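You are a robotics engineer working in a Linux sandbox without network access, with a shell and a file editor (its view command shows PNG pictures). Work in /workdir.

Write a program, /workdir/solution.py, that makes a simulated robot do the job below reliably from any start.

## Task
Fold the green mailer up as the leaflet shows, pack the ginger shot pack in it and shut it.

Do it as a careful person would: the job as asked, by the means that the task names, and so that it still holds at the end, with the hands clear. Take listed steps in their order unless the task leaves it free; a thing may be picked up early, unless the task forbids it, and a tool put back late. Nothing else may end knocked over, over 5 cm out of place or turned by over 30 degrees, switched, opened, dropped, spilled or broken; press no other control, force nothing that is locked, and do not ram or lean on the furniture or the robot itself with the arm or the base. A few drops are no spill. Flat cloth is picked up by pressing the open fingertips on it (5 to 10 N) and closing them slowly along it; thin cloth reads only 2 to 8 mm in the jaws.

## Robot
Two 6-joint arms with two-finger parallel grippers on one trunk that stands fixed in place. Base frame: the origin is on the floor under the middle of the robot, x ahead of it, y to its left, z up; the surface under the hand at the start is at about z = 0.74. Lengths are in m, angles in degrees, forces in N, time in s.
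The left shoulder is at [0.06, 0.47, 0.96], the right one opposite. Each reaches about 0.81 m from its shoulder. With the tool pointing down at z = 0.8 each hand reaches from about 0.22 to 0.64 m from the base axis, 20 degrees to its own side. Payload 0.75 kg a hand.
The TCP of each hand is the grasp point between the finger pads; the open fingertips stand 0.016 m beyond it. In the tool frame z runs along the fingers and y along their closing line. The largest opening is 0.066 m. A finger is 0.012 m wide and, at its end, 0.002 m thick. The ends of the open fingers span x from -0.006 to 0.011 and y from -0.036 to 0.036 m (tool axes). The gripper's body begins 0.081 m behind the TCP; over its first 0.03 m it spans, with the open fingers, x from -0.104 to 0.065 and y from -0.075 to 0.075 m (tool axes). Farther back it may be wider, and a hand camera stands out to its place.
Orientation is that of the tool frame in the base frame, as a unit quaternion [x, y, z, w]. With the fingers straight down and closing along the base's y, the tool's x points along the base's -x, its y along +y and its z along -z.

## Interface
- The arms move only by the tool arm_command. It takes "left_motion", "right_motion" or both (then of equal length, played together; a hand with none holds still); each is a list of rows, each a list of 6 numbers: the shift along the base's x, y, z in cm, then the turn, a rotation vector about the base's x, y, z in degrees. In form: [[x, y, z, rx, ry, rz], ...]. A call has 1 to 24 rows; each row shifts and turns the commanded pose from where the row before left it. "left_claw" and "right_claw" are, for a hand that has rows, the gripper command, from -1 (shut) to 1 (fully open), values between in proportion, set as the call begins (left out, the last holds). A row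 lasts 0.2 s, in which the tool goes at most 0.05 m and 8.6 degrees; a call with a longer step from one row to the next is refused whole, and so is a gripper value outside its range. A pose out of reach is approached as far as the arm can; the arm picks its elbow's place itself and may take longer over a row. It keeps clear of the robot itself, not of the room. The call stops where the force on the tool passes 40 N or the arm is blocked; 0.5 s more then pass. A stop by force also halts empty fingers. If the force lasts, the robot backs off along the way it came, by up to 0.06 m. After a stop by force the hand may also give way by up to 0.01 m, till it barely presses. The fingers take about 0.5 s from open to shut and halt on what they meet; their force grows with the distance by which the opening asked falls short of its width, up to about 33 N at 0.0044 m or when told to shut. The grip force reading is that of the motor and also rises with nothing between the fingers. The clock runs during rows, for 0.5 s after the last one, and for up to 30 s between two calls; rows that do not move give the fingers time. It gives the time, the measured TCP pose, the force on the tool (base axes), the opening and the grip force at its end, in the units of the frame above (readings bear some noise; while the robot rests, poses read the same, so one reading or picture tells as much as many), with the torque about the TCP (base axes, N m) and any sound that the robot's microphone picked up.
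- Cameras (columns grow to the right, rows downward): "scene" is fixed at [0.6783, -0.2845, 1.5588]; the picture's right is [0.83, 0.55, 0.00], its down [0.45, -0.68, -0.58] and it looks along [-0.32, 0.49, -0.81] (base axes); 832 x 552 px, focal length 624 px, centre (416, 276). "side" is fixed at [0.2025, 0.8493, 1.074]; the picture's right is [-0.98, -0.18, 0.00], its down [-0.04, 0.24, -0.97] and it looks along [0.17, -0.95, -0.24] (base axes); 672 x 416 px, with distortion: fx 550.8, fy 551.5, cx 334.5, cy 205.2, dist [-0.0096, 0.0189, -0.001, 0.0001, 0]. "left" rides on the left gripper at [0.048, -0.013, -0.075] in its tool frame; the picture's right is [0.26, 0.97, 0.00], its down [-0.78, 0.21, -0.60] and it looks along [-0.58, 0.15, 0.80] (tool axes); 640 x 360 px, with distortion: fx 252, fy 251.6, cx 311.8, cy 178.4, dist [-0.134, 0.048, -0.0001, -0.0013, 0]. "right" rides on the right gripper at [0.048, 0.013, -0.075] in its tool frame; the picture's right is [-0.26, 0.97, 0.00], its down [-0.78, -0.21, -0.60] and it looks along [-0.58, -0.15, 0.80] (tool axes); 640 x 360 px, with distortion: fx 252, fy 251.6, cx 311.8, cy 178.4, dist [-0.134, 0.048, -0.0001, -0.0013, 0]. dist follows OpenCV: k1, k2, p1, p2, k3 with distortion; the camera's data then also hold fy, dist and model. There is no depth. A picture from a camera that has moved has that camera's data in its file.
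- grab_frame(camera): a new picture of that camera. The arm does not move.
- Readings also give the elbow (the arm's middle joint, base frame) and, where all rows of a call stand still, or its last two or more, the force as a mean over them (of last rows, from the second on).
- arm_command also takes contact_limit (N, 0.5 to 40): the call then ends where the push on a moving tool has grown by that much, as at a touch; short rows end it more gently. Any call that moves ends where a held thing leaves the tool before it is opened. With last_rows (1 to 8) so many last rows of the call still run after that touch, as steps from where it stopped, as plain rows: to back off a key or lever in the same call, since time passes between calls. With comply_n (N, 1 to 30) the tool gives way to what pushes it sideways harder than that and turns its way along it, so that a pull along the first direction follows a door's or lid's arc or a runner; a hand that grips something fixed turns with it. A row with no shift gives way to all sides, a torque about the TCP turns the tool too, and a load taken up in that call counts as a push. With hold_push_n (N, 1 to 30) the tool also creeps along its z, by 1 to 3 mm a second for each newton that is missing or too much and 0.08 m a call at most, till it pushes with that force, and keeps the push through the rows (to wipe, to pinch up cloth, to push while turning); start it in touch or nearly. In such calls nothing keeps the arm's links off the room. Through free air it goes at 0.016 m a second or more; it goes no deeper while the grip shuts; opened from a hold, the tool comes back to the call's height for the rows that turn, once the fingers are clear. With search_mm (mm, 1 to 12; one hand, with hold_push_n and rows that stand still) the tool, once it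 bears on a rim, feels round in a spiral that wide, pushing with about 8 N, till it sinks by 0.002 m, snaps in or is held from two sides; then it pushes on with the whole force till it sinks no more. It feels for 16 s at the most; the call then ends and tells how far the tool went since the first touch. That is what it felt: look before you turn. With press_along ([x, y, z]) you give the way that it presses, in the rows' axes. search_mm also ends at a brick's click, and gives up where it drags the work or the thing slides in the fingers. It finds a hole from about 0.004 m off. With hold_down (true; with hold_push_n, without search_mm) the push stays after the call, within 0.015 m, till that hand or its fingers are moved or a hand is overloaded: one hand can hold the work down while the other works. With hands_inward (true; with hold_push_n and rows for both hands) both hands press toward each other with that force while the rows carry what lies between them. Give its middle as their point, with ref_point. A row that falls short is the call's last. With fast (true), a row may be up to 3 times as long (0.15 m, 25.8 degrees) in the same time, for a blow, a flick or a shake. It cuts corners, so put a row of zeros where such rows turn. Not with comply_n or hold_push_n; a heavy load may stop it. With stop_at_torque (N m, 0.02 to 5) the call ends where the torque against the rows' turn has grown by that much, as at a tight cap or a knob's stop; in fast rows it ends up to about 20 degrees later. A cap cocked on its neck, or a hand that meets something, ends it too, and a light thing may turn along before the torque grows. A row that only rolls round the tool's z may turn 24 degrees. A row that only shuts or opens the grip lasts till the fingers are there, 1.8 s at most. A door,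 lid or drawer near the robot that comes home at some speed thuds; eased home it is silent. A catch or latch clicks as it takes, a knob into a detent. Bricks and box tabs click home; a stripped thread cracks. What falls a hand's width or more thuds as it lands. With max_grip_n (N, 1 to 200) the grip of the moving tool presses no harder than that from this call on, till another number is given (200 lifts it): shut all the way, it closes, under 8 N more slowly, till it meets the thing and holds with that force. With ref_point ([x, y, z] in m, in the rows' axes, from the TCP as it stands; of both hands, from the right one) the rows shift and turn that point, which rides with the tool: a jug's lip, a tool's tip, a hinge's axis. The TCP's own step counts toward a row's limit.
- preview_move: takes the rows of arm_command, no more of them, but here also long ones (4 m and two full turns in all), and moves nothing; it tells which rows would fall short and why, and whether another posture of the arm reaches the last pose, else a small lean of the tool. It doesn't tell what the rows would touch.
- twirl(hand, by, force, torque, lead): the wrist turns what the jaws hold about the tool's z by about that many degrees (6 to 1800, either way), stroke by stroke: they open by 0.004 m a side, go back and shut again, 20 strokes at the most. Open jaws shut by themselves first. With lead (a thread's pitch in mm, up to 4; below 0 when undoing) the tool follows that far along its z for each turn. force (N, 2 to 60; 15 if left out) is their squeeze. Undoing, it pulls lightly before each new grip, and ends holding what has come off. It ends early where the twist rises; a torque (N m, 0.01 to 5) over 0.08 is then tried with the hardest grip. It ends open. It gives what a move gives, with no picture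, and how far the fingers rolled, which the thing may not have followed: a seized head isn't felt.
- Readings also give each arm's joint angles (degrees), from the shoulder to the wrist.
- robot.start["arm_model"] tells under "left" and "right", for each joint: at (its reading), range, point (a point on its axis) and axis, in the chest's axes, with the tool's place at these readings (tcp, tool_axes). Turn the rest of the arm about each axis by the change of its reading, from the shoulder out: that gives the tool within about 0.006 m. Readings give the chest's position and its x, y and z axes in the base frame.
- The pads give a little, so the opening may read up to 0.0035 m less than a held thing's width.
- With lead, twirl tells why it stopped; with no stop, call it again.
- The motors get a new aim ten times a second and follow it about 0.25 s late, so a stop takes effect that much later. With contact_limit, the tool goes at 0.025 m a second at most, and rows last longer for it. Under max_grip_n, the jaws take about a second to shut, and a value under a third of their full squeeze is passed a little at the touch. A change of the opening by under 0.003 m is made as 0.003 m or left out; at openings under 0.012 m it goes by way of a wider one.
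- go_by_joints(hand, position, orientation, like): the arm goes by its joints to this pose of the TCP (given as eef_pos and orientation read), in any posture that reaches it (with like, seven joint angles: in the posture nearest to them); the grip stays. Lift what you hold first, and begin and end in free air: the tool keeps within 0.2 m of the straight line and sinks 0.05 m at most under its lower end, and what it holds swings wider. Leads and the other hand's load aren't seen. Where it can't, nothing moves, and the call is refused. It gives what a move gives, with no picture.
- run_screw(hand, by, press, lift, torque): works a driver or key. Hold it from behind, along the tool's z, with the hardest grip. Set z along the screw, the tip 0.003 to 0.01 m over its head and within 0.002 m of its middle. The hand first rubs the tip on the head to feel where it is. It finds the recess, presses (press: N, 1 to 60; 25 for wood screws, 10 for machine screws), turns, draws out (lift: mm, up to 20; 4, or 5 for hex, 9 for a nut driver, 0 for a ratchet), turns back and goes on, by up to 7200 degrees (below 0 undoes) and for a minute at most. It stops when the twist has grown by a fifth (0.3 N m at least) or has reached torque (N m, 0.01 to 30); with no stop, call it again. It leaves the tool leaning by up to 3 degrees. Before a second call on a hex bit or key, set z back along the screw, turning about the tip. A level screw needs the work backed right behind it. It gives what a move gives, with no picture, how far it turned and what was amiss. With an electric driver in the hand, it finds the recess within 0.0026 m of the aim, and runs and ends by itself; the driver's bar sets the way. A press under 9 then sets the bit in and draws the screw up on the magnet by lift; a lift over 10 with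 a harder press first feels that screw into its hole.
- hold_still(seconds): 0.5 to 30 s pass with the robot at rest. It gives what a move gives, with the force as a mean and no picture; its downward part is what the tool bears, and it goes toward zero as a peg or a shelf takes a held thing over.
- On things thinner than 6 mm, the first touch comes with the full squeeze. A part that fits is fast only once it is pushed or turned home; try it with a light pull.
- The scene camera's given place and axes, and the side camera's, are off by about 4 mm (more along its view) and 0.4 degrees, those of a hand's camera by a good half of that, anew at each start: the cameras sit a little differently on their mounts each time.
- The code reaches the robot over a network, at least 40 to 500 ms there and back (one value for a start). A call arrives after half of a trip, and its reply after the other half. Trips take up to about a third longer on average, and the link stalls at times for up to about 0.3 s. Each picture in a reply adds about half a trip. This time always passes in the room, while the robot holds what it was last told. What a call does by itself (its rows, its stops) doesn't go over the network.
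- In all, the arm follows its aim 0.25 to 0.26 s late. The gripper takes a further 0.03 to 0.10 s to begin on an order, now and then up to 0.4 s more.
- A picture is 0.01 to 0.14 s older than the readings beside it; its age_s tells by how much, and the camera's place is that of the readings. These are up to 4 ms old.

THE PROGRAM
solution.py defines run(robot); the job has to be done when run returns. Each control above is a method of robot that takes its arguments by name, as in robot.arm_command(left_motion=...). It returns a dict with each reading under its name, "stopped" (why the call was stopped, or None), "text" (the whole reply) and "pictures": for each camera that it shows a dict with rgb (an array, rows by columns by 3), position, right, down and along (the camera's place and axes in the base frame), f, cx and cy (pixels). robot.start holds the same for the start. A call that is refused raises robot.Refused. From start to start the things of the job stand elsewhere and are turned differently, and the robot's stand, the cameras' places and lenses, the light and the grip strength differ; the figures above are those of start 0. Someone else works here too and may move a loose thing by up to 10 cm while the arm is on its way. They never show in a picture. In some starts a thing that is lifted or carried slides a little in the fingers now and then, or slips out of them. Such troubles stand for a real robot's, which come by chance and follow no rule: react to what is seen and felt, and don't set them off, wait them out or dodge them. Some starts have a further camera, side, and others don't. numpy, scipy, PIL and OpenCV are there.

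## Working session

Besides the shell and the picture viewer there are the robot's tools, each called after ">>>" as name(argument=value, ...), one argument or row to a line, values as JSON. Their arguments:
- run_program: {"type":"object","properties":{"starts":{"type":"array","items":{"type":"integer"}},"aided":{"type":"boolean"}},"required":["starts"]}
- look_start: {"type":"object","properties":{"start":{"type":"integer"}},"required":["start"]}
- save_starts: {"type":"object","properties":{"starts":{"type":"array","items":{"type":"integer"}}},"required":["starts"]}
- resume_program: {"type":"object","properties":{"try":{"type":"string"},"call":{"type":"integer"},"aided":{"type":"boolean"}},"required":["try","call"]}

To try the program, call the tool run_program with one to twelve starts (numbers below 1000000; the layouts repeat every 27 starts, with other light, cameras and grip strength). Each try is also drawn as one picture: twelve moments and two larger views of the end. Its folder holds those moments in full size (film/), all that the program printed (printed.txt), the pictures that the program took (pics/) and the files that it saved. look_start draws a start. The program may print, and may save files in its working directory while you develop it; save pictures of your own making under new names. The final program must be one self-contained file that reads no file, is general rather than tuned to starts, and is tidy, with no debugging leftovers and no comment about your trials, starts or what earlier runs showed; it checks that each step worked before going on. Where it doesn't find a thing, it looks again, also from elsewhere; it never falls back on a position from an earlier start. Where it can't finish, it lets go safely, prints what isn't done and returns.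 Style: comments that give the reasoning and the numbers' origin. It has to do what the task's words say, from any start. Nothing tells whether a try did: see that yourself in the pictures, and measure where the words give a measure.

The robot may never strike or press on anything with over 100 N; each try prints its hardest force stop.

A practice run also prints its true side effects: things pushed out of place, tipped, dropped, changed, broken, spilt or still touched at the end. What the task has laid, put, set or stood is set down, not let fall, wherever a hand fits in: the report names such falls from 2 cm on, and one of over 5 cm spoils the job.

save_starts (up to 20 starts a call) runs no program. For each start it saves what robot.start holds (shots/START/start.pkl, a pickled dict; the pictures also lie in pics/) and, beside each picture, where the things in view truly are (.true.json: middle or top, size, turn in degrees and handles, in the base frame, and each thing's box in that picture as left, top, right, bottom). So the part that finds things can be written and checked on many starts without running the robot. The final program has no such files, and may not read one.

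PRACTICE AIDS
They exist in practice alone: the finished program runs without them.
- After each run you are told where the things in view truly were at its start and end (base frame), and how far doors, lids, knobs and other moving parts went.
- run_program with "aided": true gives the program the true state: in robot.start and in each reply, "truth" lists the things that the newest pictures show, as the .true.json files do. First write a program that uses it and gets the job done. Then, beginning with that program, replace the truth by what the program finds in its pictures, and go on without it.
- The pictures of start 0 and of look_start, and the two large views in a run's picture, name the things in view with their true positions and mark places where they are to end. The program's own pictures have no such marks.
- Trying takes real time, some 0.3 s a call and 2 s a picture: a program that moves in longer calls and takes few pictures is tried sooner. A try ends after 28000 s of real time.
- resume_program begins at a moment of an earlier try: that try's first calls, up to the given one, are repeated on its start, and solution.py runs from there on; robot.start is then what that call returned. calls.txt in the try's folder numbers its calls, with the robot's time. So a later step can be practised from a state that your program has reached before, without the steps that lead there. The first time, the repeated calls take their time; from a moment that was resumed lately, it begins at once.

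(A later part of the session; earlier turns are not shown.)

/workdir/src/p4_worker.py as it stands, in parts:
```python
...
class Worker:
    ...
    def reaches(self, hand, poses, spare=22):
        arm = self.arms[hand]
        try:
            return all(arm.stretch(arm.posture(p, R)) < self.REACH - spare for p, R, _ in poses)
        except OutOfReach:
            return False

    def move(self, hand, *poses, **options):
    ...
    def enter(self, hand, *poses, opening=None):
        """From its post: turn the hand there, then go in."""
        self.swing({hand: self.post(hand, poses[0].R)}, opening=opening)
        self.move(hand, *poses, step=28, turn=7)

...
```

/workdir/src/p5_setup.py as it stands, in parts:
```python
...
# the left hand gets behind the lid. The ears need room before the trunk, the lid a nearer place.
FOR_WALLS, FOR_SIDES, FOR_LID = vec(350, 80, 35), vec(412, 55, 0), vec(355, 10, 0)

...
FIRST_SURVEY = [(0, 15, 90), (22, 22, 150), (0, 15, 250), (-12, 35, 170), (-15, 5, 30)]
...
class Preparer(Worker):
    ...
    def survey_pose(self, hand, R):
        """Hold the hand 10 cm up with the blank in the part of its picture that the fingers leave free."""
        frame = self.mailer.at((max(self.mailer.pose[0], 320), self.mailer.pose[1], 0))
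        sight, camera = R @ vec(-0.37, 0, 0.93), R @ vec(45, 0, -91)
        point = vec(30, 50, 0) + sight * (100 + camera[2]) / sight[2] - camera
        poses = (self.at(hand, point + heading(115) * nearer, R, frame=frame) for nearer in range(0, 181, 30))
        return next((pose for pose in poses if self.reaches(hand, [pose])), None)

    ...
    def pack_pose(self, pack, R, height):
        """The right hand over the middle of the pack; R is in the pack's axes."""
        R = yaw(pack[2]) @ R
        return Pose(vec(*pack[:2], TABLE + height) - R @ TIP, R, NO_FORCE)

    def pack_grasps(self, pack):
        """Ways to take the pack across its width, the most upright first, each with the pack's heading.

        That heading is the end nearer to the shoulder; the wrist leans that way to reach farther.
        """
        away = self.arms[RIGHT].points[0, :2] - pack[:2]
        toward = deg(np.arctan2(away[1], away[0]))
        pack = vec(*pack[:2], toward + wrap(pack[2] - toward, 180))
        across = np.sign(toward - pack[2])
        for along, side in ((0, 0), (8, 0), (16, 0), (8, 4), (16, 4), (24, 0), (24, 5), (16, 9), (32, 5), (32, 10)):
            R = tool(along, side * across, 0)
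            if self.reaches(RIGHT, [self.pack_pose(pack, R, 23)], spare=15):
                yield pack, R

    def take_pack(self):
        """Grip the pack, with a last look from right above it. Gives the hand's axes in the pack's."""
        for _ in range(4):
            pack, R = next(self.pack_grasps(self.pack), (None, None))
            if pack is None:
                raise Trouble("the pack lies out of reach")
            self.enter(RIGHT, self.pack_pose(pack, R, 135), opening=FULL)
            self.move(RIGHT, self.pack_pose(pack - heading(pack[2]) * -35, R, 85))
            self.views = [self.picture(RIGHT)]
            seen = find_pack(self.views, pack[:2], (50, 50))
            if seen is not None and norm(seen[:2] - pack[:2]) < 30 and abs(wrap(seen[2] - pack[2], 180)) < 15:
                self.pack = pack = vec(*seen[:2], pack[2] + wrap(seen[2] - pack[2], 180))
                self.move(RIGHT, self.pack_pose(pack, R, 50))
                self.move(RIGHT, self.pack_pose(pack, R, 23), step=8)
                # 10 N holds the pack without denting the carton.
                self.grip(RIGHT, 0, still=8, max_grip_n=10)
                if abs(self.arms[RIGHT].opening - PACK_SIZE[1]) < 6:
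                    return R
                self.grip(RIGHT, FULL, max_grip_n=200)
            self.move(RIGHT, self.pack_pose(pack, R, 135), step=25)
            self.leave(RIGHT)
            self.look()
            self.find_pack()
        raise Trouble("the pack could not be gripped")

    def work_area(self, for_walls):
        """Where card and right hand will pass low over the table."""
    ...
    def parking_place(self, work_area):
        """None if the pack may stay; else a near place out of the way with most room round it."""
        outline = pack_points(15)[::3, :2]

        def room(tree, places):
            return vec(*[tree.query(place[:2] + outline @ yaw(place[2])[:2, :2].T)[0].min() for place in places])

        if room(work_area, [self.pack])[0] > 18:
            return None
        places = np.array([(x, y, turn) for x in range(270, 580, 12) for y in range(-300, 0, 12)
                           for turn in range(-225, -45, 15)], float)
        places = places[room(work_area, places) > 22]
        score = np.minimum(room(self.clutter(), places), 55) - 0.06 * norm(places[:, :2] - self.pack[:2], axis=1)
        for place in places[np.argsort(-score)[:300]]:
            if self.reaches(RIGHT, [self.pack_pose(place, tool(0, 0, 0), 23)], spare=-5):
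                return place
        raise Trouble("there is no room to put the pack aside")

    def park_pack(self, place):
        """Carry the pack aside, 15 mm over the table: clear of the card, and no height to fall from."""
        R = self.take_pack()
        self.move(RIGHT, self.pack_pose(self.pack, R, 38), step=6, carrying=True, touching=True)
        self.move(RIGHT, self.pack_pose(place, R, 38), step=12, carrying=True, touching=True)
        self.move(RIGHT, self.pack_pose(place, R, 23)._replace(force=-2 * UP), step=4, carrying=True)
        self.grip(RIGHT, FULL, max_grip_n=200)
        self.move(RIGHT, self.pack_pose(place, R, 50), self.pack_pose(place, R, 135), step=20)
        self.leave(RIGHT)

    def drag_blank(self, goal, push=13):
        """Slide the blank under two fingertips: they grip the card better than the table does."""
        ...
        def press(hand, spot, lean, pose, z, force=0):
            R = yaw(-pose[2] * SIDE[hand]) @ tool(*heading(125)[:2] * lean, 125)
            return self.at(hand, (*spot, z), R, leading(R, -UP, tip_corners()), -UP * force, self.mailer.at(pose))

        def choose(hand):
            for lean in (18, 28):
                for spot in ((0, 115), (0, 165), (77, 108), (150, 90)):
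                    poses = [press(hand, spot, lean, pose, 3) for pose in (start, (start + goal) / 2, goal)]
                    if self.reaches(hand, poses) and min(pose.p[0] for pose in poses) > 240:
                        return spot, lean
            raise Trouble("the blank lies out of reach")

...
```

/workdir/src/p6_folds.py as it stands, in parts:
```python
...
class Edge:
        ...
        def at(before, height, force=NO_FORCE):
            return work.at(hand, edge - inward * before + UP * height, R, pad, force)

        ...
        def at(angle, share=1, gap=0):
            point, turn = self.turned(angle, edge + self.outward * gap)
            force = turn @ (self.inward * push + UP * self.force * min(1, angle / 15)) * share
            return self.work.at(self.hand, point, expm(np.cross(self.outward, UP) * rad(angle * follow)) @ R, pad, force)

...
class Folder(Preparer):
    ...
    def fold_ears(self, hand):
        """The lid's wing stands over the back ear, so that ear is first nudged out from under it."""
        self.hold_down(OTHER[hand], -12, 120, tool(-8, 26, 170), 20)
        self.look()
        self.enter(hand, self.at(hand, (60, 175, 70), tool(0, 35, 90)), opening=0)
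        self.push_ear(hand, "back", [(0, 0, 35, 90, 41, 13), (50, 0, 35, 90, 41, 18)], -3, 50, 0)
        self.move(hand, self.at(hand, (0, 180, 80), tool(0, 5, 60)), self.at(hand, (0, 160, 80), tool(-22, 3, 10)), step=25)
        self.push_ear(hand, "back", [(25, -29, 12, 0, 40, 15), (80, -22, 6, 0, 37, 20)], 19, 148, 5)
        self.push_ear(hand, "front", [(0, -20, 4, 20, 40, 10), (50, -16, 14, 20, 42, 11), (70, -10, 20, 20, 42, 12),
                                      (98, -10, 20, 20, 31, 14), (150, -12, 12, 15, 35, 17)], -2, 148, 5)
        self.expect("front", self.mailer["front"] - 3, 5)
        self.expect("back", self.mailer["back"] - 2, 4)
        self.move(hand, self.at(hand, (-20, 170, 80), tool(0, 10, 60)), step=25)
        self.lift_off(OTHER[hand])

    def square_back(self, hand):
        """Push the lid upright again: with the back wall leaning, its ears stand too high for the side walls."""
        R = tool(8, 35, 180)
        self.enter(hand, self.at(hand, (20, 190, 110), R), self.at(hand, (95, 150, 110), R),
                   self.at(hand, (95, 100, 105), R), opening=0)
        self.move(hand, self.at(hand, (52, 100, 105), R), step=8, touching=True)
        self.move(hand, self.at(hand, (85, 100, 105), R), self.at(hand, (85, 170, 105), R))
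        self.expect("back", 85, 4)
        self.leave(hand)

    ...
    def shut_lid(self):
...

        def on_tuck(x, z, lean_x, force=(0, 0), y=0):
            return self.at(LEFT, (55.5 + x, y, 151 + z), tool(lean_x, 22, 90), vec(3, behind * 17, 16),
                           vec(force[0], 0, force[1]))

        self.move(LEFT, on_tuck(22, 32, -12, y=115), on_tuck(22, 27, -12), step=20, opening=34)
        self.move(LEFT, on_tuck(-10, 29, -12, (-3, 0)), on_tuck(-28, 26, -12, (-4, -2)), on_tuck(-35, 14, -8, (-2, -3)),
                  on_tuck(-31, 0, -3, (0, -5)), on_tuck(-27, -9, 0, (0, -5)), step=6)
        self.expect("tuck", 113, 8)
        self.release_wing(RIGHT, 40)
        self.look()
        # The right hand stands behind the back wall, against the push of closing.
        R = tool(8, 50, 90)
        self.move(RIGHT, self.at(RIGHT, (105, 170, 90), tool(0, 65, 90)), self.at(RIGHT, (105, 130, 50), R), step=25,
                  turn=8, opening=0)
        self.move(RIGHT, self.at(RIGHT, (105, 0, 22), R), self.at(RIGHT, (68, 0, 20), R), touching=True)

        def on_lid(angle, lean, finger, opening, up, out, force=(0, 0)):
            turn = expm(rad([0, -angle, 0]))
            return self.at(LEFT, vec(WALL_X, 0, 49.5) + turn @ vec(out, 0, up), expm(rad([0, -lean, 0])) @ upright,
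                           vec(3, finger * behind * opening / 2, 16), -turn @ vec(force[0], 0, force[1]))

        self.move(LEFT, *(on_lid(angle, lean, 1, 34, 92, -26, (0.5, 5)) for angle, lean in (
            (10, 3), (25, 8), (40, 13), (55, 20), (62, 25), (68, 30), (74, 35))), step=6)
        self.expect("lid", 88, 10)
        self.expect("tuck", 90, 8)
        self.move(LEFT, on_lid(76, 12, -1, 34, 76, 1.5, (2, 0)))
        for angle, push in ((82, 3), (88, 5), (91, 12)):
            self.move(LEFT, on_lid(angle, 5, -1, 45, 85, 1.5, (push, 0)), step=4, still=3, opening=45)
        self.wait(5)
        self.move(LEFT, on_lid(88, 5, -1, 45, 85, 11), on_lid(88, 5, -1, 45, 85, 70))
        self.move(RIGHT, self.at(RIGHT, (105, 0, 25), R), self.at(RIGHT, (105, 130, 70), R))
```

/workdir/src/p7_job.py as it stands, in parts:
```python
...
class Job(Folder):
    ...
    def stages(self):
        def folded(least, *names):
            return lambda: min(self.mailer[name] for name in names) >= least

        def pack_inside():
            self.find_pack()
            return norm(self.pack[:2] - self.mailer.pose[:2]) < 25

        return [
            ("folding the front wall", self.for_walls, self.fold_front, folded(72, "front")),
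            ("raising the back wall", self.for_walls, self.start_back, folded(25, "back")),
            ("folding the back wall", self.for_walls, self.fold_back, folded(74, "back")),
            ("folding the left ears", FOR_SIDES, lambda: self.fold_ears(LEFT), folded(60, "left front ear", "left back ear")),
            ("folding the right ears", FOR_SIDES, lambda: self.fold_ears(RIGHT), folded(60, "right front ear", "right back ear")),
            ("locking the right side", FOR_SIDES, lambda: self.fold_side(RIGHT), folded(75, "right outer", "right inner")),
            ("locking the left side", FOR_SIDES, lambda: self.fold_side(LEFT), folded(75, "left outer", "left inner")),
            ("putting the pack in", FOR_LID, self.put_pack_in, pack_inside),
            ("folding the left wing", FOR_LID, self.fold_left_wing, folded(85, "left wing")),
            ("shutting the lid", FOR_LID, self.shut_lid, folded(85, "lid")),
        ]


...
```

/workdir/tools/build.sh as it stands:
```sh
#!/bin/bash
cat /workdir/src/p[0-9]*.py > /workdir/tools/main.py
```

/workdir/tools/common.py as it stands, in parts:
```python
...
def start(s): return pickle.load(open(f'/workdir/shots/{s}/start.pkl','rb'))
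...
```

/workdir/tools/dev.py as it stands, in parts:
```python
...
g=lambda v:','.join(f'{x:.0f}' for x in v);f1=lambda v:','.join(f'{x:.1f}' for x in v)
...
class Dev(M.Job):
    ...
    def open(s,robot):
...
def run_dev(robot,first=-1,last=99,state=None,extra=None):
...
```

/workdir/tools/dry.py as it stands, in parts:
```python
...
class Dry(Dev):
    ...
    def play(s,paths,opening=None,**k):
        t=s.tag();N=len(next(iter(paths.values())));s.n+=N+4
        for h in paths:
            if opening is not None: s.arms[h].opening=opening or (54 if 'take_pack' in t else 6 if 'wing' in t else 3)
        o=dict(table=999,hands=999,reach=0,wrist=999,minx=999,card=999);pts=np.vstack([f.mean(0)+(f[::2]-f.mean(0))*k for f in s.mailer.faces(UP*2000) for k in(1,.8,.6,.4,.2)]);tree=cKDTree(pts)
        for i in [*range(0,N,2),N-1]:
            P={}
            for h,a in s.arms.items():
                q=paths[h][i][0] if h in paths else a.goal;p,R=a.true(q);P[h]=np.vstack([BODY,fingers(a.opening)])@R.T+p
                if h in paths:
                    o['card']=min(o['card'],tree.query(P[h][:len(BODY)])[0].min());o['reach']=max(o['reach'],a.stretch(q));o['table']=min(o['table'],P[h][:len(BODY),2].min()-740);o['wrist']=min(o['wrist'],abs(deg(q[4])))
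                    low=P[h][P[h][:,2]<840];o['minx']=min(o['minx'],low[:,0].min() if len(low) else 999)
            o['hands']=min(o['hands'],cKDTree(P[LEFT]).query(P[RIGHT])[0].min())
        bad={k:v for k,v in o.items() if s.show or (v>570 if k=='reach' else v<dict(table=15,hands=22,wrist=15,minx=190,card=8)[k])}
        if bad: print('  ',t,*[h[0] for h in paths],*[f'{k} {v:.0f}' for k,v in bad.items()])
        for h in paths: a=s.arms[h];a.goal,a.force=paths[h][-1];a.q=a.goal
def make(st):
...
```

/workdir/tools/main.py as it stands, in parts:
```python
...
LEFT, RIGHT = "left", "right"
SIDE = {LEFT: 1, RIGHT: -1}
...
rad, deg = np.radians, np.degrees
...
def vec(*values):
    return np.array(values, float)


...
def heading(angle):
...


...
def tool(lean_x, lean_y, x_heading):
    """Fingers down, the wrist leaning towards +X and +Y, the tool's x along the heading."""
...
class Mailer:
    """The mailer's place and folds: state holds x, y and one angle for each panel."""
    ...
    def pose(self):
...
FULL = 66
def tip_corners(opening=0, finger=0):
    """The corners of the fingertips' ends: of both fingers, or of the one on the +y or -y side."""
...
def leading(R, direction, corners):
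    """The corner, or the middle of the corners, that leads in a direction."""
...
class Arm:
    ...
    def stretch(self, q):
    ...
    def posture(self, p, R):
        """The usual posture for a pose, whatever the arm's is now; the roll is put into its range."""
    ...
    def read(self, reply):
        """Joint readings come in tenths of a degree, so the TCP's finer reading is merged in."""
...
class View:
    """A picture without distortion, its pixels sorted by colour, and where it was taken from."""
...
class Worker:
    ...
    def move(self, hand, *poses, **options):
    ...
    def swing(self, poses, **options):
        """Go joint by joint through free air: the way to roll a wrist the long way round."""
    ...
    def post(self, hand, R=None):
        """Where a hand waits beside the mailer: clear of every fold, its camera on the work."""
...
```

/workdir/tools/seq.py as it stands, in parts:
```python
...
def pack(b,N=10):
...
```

```bash
cd /workdir; sed -i 's/vec(412, 55, 0), vec(355, 10, 0)/vec(415, 50, 6), vec(355, 5, 0)/' src/p5_setup.py; sed -i 's/("locking the left side", FOR_SIDES/("locking the left side", FOR_LID/' src/p7_job.py; tools/build.sh; sed -i 's/,card=8)\[k\]/,card=-8)[k]/' tools/dry.py; python3 tools/dry.py; python3 tools/dry.py 380 | head -12
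```

```text
== folding the front wall 22
== raising the back wall 310
== folding the back wall 590
== folding the left ears 811
   push_ear:1306 l wrist 13
   push_ear:1307 l wrist 13
   push_ear:1306 l minx 175
   push_ear:1307 l wrist 14 minx 182
== folding the right ears 1226
== locking the right side 1530
   enter:809 r reach 595
   square_back:1334 r reach 589
   square_back:1335 r reach 586
   latch_side:1402 r hands 17
   latch_side:1404 r hands 19
== locking the left side 2054
   latch_side:1402 l hands 17
   latch_side:1404 l hands 19
== putting the pack in 2627
   enter:809 r reach 580
   take_pack:951 r reach 575
TOOK 545,-120,-90 err  w 54.0 lean 16
   put_pack_in:1452 r reach 573
== folding the left wing 2768
== shutting the lid 2947
   shut_lid:1535 r hands 5
   shut_lid:1542 l hands 4
== folding the front wall 22
== raising the back wall 312
   enter:809 r reach 573
   hold_down:1177 r reach 572
   lift_off:1182 r reach 571
== folding the back wall 591
   enter:809 r reach 571
   hold_down:1177 r reach 570
   lift_off:1182 r reach 571
== folding the left ears 811
   push_ear:1306 l wrist 13
   push_ear:1307 l wrist 13
```

```bash
cd /workdir; python3 - <<'E'
import re
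s=open('src/p5_setup.py').read();s=s.replace('vec(415, 50, 6)','vec(415, 50, 0)');open('src/p5_setup.py','w').write(s)
s=open('src/p6_folds.py').read()
s=s.replace('(25, -29, 12, 0, 40, 15)','(25, -29, 3, 0, 40, 15)')
s=s.replace('R = tool(8, 35, 180)','R = tool(2, 48, 180)')
s=s.replace('''        # The right hand stands behind the back wall, against the push of closing.
        R = tool(8, 50, 90)
        self.move(RIGHT, self.at(RIGHT, (105, 170, 90), tool(0, 65, 90)), self.at(RIGHT, (105, 130, 50), R), step=25,
                  turn=8, opening=0)
        self.move(RIGHT, self.at(RIGHT, (105, 0, 22), R), self.at(RIGHT, (68, 0, 20), R), touching=True)
''','''        # The right fingertips stand behind the back wall, in line with the push of closing. They come
        # from aslant, so that the gripper's body stays beside the mailer.
        R = tool(34, 44, 52)
        self.move(RIGHT, self.at(RIGHT, (100, 150, 90), R), self.at(RIGHT, (85, 65, 30), R), step=25, turn=8, opening=0)
        self.move(RIGHT, self.at(RIGHT, (55, 45, 22), R, leading(R, heading(180), tip_corners())), step=8, touching=True)
''')
s=s.replace('''        self.move(RIGHT, self.at(RIGHT, (105, 0, 25), R), self.at(RIGHT, (105, 130, 70), R))''','''        self.move(RIGHT, self.at(RIGHT, (85, 65, 30), R), self.at(RIGHT, (85, 150, 90), R))''')
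s=s.replace('def on_tuck(x, z, lean_x, force=(0, 0), y=0):','def on_tuck(x, z, lean_x, force=(0, 0), y=-30):')
s=s.replace('turn @ vec(out, 0, up)','turn @ vec(out, -30, up)')
open('src/p6_folds.py','w').write(s)
E
tools/build.sh; sed -i 's/,card=-8)\[k\]/,card=10 if "shut_lid" in t or "square" in t else -8)[k]/' tools/dry.py; python3 tools/dry.py
cat > /tmp/t4.py <<'E'
import sys;sys.path.insert(0,'/workdir/tools')
from dry import *
for s in range(27):
    j=make(s);print('==',s,g(j.mailer.pose),'pack',g(j.pack));st=common.start(s);j.views=[View('scene',st['pictures']['scene'])]
    try:
        frame = Mailer().at((330, 30, 0));j.swing({hand: j.at(hand, (0, 290, 215), tool(0, 15, 90), frame=frame) for hand in SIDE})
        j.swing({h:j.post(h) for h in SIDE});n=[]
        for hand in SIDE:
            P=[j.survey_pose(hand,tool(*l)) for l in FIRST_SURVEY];n.append(sum(p is not None for p in P))
            for p in filter(None,P): j.swing({hand:p})
            j.swing({hand:j.post(hand)})
        fw=vec(np.clip(j.mailer.pose[0]-20,350,380),80,35)
        if min(n)<5: print('  survey',n)
        j.clutter=lambda:cKDTree([(600,y) for y in range(-400,200,5)])
        pl=j.parking_place(j.work_area(fw))
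        if pl is not None: j.park_pack(pl);j.pack=pl
        j.drag_blank(fw);print('  grasp',next(j.pack_grasps(j.pack),None) is not None)
    except Trouble: print(traceback.format_exc()[-300:])
E
python3 /tmp/t4.py | grep -v "grasp True" | cut -c1-90 | tr '\n' ' ' | sed 's/==/\n/g; s/  */ /g'
```

```text
== folding the front wall 22
== raising the back wall 310
== folding the back wall 590
== folding the left ears 811
   push_ear:1306 l minx 187
   push_ear:1307 l wrist 14
== folding the right ears 1234
   push_ear:1306 r minx 186
== locking the right side 1538
   latch_side:1402 r hands 17
   latch_side:1404 r hands 19
== locking the left side 2059
   latch_side:1402 l hands 17
   latch_side:1404 l hands 19
== putting the pack in 2633
   enter:809 r reach 580
   take_pack:951 r reach 575
TOOK 545,-120,-90 err  w 54.0 lean 16
   put_pack_in:1452 r reach 573
== folding the left wing 2774
== shutting the lid 2953
   shut_lid:1526 l card 2
   shut_lid:1535 r hands 20

 0 283,94,20 pack 393,-127,5 r wrist 10 r wrist 14 PARK [ 330. -192. -75.] TOOK 393,-127,-175 err w 54.0 lean 0 drag_blank:1045 l r wrist 8 minx 153 drag_blank:1046 l r wrist 6 minx 150 drag_blank:1047 l r wrist 5 minx 150 drag_blank:1050 l r wrist 5 minx 153 drag_blank:1053 l r wrist 11 
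 1 311,12,9 pack 465,-211,86 l wrist 14 r wrist 12 r wrist 15 PARK [ 486. -228. -120.] TOOK 465,-211,-94 err w 54.0 lean 0 drag_blank:1050 l r wrist 10 drag_blank:1053 l r wrist 11 
 2 340,206,21 pack 368,-99,-158 PARK [ 318. -180. -90.] TOOK 368,-99,-158 err w 54.0 lean 0 drag_blank:1045 l r wrist 10 drag_blank:1046 l r wrist 9 drag_blank:1047 l r wrist 9 drag_blank:1050 l r wrist 7 drag_blank:1053 l r wrist 11 
 3 289,-12,11 pack 495,-179,-51 l wrist 12 l wrist 15 r wrist 14 PARK [ 498. -204. -105.] TOOK 495,-179,-231 err w 54.0 lean 0 drag_blank:1045 l r minx 177 drag_blank:1046 l r minx 174 drag_blank:1047 l r minx 174 drag_blank:1050 l r wrist 10 minx 175 drag_blank:1053 l r wrist 11 
 4 274,-63,-4 pack 568,-273,27 l wrist 10 l wrist 14 PARK None drag_blank:1045 l r wrist 12 minx 176 drag_blank:1046 l r wrist 9 minx 173 drag_blank:1047 l r wrist 9 minx 173 drag_blank:1050 l r wrist 10 minx 178 drag_blank:1053 l r wrist 11 
 5 391,-25,1 pack 603,-212,-118 PARK None drag_blank:1050 l r wrist 12 drag_blank:1053 l r wrist 13 
 6 333,93,-21 pack 421,-131,-167 r wrist 11 PARK [ 498. -204. -105.] TOOK 421,-131,-167 err w 54.0 lean 0 drag_blank:1050 l r wrist 10 drag_blank:1053 l r wrist 11 
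 7 268,12,-37 pack 409,-276,163 l wrist 14 r wrist 12 r wrist 15 PARK None drag_blank:1042 l r wrist 11 drag_blank:1045 l r wrist 3 minx 162 drag_blank:1046 l r wrist 3 minx 157 drag_blank:1047 l r wrist 3 minx 157 drag_blank:1050 l r wrist 2 minx 162 drag_blank:1053 l r wrist 11 
 8 281,52,-10 pack 394,-210,71 r wrist 10 r wrist 14 PARK [ 390. -240. -180.] TOOK 394,-210,-109 err w 54.0 lean 0 drag_blank:1045 l r minx 172 drag_blank:1046 l r wrist 13 minx 169 drag_blank:1047 l r wrist 13 minx 169 drag_blank:1050 l r wrist 10 minx 174 drag_blank:1053 l r wrist 11 
 9 314,214,6 pack 448,-110,-9 PARK [ 498. -204. -105.] TOOK 448,-110,-189 err w 54.0 lean 0 drag_blank:1045 l r wrist 11 drag_blank:1046 l r wrist 10 drag_blank:1047 l r wrist 10 drag_blank:1050 l r wrist 7 drag_blank:1053 l r wrist 11 
 10 326,103,22 pack 427,-116,15 r wrist 11 r wrist 15 PARK [ 498. -204. -105.] TOOK 427,-116,-165 err w 54.0 lean 0 drag_blank:1045 l r wrist 11 drag_blank:1046 l r wrist 8 drag_blank:1047 l r wrist 8 drag_blank:1050 l r wrist 8 drag_blank:1053 l r wrist 11 
 11 383,127,23 pack 661,-173,0 PARK None drag_blank:1045 l r wrist 14 drag_blank:1046 l r wrist 13 drag_blank:1047 l r wrist 12 drag_blank:1050 l r wrist 11 drag_blank:1053 l r wrist 12 
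 12 324,113,27 pack 340,-195,172 r wrist 11 r wrist 15 PARK [ 330. -192. -75.] TOOK 340,-195,-188 err w 54.0 lean 0 drag_blank:1045 l r wrist 9 minx 181 drag_blank:1046 l r wrist 7 minx 179 drag_blank:1047 l r wrist 6 minx 179 drag_blank:1050 l r wrist 7 minx 180 drag_blank:1053 l r wrist 11 
 13 339,64,-12 pack 548,-167,-60 r wrist 12 PARK None drag_blank:1050 l r wrist 10 drag_blank:1053 l r wrist 11 
 14 332,-45,7 pack 639,-229,-149 l wrist 12 PARK None drag_blank:1050 l r wrist 10 drag_blank:1053 l r wrist 11 
 15 388,69,-28 pack 480,-217,104 PARK [ 486. -228. -120.] TOOK 480,-217,-76 err w 54.0 lean 0 drag_blank:1050 l r wrist 12 drag_blank:1053 l r wrist 12 
 16 362,-28,-6 pack 538,-243,-98 PARK None drag_blank:1050 l r wrist 10 drag_blank:1053 l r wrist 11 
 17 297,70,1 pack 436,-109,72 r wrist 10 r wrist 14 PARK [ 498. -204. -105.] TOOK 436,-109,-108 err w 54.0 lean 0 drag_blank:1045 l r wrist 13 drag_blank:1046 l r wrist 11 drag_blank:1047 l r wrist 10 drag_blank:1050 l r wrist 10 drag_blank:1053 l r wrist 11 
 18 302,5,18 pack 485,-238,65 l wrist 13 r wrist 12 r wrist 15 PARK None drag_blank:1045 l r minx 175 drag_blank:1046 l r minx 173 drag_blank:1047 l r minx 173 drag_blank:1050 l r wrist 10 minx 174 drag_blank:1053 l r wrist 11 
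 19 396,204,15 pack 509,-64,122 PARK [ 510. -204. -90.] enter:809 r reach 578 take_pack:951 r reach 575 TOOK 509,-64,-58 err w 54.0 lean 18 drag_blank:1047 l r wrist 15 drag_blank:1050 l r wrist 11 drag_blank:1053 l r wrist 13 
 20 356,56,22 pack 449,-194,91 r wrist 14 PARK [ 450. -240. -180.] TOOK 449,-194,-89 err w 54.0 lean 0 drag_blank:1046 l r wrist 14 drag_blank:1047 l r wrist 14 drag_blank:1050 l r wrist 10 drag_blank:1053 l r wrist 11 
 21 325,56,30 pack 481,-165,65 r wrist 11 r wrist 14 PARK [ 498. -204. -105.] TOOK 481,-165,-115 err w 54.0 lean 0 drag_blank:1045 l r wrist 14 minx 177 drag_blank:1046 l r wrist 12 minx 174 drag_blank:1047 l r wrist 11 minx 174 drag_blank:1050 l r wrist 10 minx 177 drag_blank:1053 l r wrist 11 
 22 400,157,27 pack 391,-134,-171 PARK [ 330. -192. -75.] TOOK 391,-134,-171 err w 54.0 lean 0 drag_blank:1045 l r wrist 15 drag_blank:1046 l r wrist 13 drag_blank:1047 l r wrist 12 drag_blank:1050 l r wrist 12 drag_blank:1053 l r wrist 13 
 23 337,75,-8 pack 486,-222,-104 r wrist 12 PARK [ 486. -228. -120.] TOOK 486,-222,-104 err w 54.0 lean 0 drag_blank:1050 l r wrist 10 drag_blank:1053 l r wrist 11 
 24 367,115,16 pack 508,-115,46 PARK [ 510. -204. -90.] enter:809 r reach 589 take_pack:951 r reach 580 take_pack:956 r reach 576 take_pack:957 r reach 576 take_pack:959 r reach 575 TOOK 508,-115,-134 err w 54.0 lean 0 park_pack:1012 r reach 576 drag_blank:1045 l r wrist 15 drag_blank:1046 l r wrist 13 drag_blank:1047 l r wrist 12 drag_blank:1050 l r wrist 10 drag_blank:1053 l r wrist 11 
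 25 284,126,10 pack 513,-18,21 r wrist 11 PARK [ 510. -204. -90.] enter:809 r reach 575 TOOK 513,-18,-159 err w 54.0 lean 24 drag_blank:1045 l r wrist 7 minx 173 drag_blank:1046 l r wrist 5 minx 171 drag_blank:1047 l r wrist 4 minx 171 drag_blank:1050 l r wrist 4 minx 171 drag_blank:1053 l r wrist 11 
 26 358,54,-3 pack 537,-212,97 r wrist 14 PARK None drag_blank:1050 l r wrist 10 drag_blank:1053 l r wrist 11 
```

```bash
cd /workdir; python3 - <<'E'
s=open('src/p5_setup.py').read()
s=s.replace("@ tool(*heading(125)[:2] * lean, 125)","@ tool(*heading(110)[:2] * lean, 150)")
s=s.replace("for lean in (18, 28):","for lean in (5, 16, 28):")
s=s.replace("min(pose.p[0] for pose in poses) > 240","min(pose.p[0] for pose in poses) > 255")
s=s.replace('''            self.enter(RIGHT, self.pack_pose(pack, R, 135), opening=FULL)
            self.move(RIGHT, self.pack_pose(pack - heading(pack[2]) * -35, R, 85))
''','''            nearer = pack + heading(pack[2]) * 35
            self.enter(RIGHT, self.pack_pose(nearer, R, 90), opening=FULL)
''')
s=s.replace("self.move(RIGHT, self.pack_pose(pack, R, 135), step=25)","self.move(RIGHT, self.pack_pose(nearer, R, 90), step=25)")
s=s.replace("self.pack_pose(place, R, 50), self.pack_pose(place, R, 135), step=20","self.pack_pose(place, R, 50), self.pack_pose(place, R, 70), step=20")
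s=s.replace("[self.pack_pose(pack, R, 23)], spare=15","[self.pack_pose(pack, R, z) for z in (23, 50)], spare=15")
s=s.replace("places = np.array([(x, y, turn) for x in range(270, 580, 12)","places = np.array([(x, y, turn) for x in range(264, 580, 12)")
open('src/p5_setup.py','w').write(s)
s=open('src/p4_worker.py').read()
s=s.replace('''        arm = self.arms[hand]
        try:
            return all(arm.stretch(arm.posture(p, R)) < self.REACH - spare for p, R, _ in poses)
        except OutOfReach:
            return False
''','''        """Whether the arm gets to these poses with neither its elbow nor its wrist straight."""
        arm = self.arms[hand]
        try:
            postures = [arm.posture(p, R) for p, R, _ in poses]
        except OutOfReach:
            return False
        return all(arm.stretch(q) < self.REACH - spare and q[4] > rad(16) for q in postures)
''')
open('src/p4_worker.py','w').write(s)
E
tools/build.sh; python3 /tmp/t4.py | grep -v "grasp True\|TOOK\|PARK" | cut -c1-90 | tr '\n' ' ' | sed 's/==/\n/g; s/  */ /g'
cat > tools/sol.sh <<'E'
#!/bin/bash
# sol.sh first last [run]  : dev solution; with run, resumes from that run's state_<first>.pkl
/workdir/tools/build.sh
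st="None"; [ -n "$3" ] && d=$(ls -d /workdir/runs/$3* | tail -1) && st="'$d/state_$1.pkl'" && echo $d $(grep "^== $1 " $d/log.txt)
cat > /workdir/solution.py <<F
import sys; sys.path.insert(0,'/workdir/tools')
from dev import *
def run(robot): run_dev(robot,$1,$2,$st)
F
E
tools/sol.sh -1 99
```

```text
 0 283,94,20 pack 393,-127,5 survey [5, 4] drag_blank:1055 l r reach 571 
 1 311,12,9 pack 465,-211,86 drag_blank:1055 l r reach 571 
 2 340,206,21 pack 368,-99,-158 
 3 289,-12,11 pack 495,-179,-51 drag_blank:1055 l r reach 571 
 4 274,-63,-4 pack 568,-273,27 survey [4, 5] drag_blank:1055 l r reach 571 
 5 391,-25,1 pack 603,-212,-118 
 6 333,93,-21 pack 421,-131,-167 survey [5, 4] drag_blank:1055 l r reach 571 
 7 268,12,-37 pack 409,-276,163 ~~~~~~~~^^^^ File "/workdir/tools/main.py", line 1039, in drag_blank chosen = {hand: choose(hand) for hand in SIDE} ~~~~~~^^^^^^ File "/workdir/tools/main.py", line 1037, in choose raise Trouble("the blank lies out of reach") main.Trouble: the blank lies out of reach 
 8 281,52,-10 pack 394,-210,71 survey [5, 4] drag_blank:1055 l r reach 571 
 9 314,214,6 pack 448,-110,-9 
 10 326,103,22 pack 427,-116,15 survey [5, 4] drag_blank:1055 l r reach 571 
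 11 383,127,23 pack 661,-173,0 
 12 324,113,27 pack 340,-195,172 survey [5, 4] drag_blank:1055 l r reach 571 
 13 339,64,-12 pack 548,-167,-60 drag_blank:1055 l r reach 571 
 14 332,-45,7 pack 639,-229,-149 drag_blank:1055 l r reach 571 
 15 388,69,-28 pack 480,-217,104 
 16 362,-28,-6 pack 538,-243,-98 drag_blank:1055 l r reach 571 
 17 297,70,1 pack 436,-109,72 survey [5, 4] drag_blank:1055 l r reach 571 
 18 302,5,18 pack 485,-238,65 drag_blank:1055 l r reach 571 
 19 396,204,15 pack 509,-64,122 
 20 356,56,22 pack 449,-194,91 drag_blank:1055 l r reach 571 
 21 325,56,30 pack 481,-165,65 survey [5, 4] drag_blank:1055 l r reach 571 
 22 400,157,27 pack 391,-134,-171 
 23 337,75,-8 pack 486,-222,-104 survey [5, 4] drag_blank:1055 l r reach 571 
 24 367,115,16 pack 508,-115,46 survey [5, 4] 
 25 284,126,10 pack 513,-18,21 survey [5, 4] drag_blank:1055 l r reach 571 
 26 358,54,-3 pack 537,-212,97 drag_blank:1055 l r reach 571 
```

```bash
cd /workdir; ls; ls src tools; wc -l src/* tools/*.py; cat tools/sol.sh tools/build.sh; cat solution.py
```

```text
calib.pkl
pics
runs
shots
solution.py
src
start0
tools
view
src:
p1_geometry.py
p2_arm.py
p3_vision.py
p4_worker.py
p5_setup.py
p6_folds.py
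p7_job.py

tools:
__pycache__
build.sh
cal_an.py
cal_an2.py
chk.sh
common.py
crop.py
dev.py
drive.py
dry.py
flatfit.py
fr_an.py
j_an.py
k_an.py
kin.py
last.sh
layouts.py
lg.sh
lib.py
main.py
model.py
montage.py
prep.sh
search.py
seq.py
seq_v1.py
shape.py
sol.sh
vis.py
   198 src/p1_geometry.py
   183 src/p2_arm.py
   295 src/p3_vision.py
   171 src/p4_worker.py
   230 src/p5_setup.py
   478 src/p6_folds.py
    68 src/p7_job.py
    29 tools/cal_an.py
    28 tools/cal_an2.py
    26 tools/common.py
    18 tools/crop.py
   100 tools/dev.py
   125 tools/drive.py
    41 tools/dry.py
    47 tools/flatfit.py
    30 tools/fr_an.py
    25 tools/j_an.py
    14 tools/k_an.py
    29 tools/kin.py
    18 tools/layouts.py
   188 tools/lib.py
  1623 tools/main.py
    41 tools/model.py
    16 tools/montage.py
    65 tools/search.py
   235 tools/seq.py
   235 tools/seq_v1.py
    29 tools/shape.py
    25 tools/vis.py
  4610 total
#!/bin/bash
# sol.sh first last [run]  : dev solution; with run, resumes from that run's state_<first>.pkl
/workdir/tools/build.sh
st="None"; [ -n "$3" ] && d=$(ls -d /workdir/runs/$3* | tail -1) && st="'$d/state_$1.pkl'" && echo $d $(grep "^== $1 " $d/log.txt)
cat > /workdir/solution.py <<F
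import sys; sys.path.insert(0,'/workdir/tools')
from dev import *
def run(robot): run_dev(robot,$1,$2,$st)
F
#!/bin/bash
cat /workdir/src/p[0-9]*.py > /workdir/tools/main.py
import sys; sys.path.insert(0,'/workdir/tools')
from dev import *
def run(robot): run_dev(robot,-1,99,None)
```

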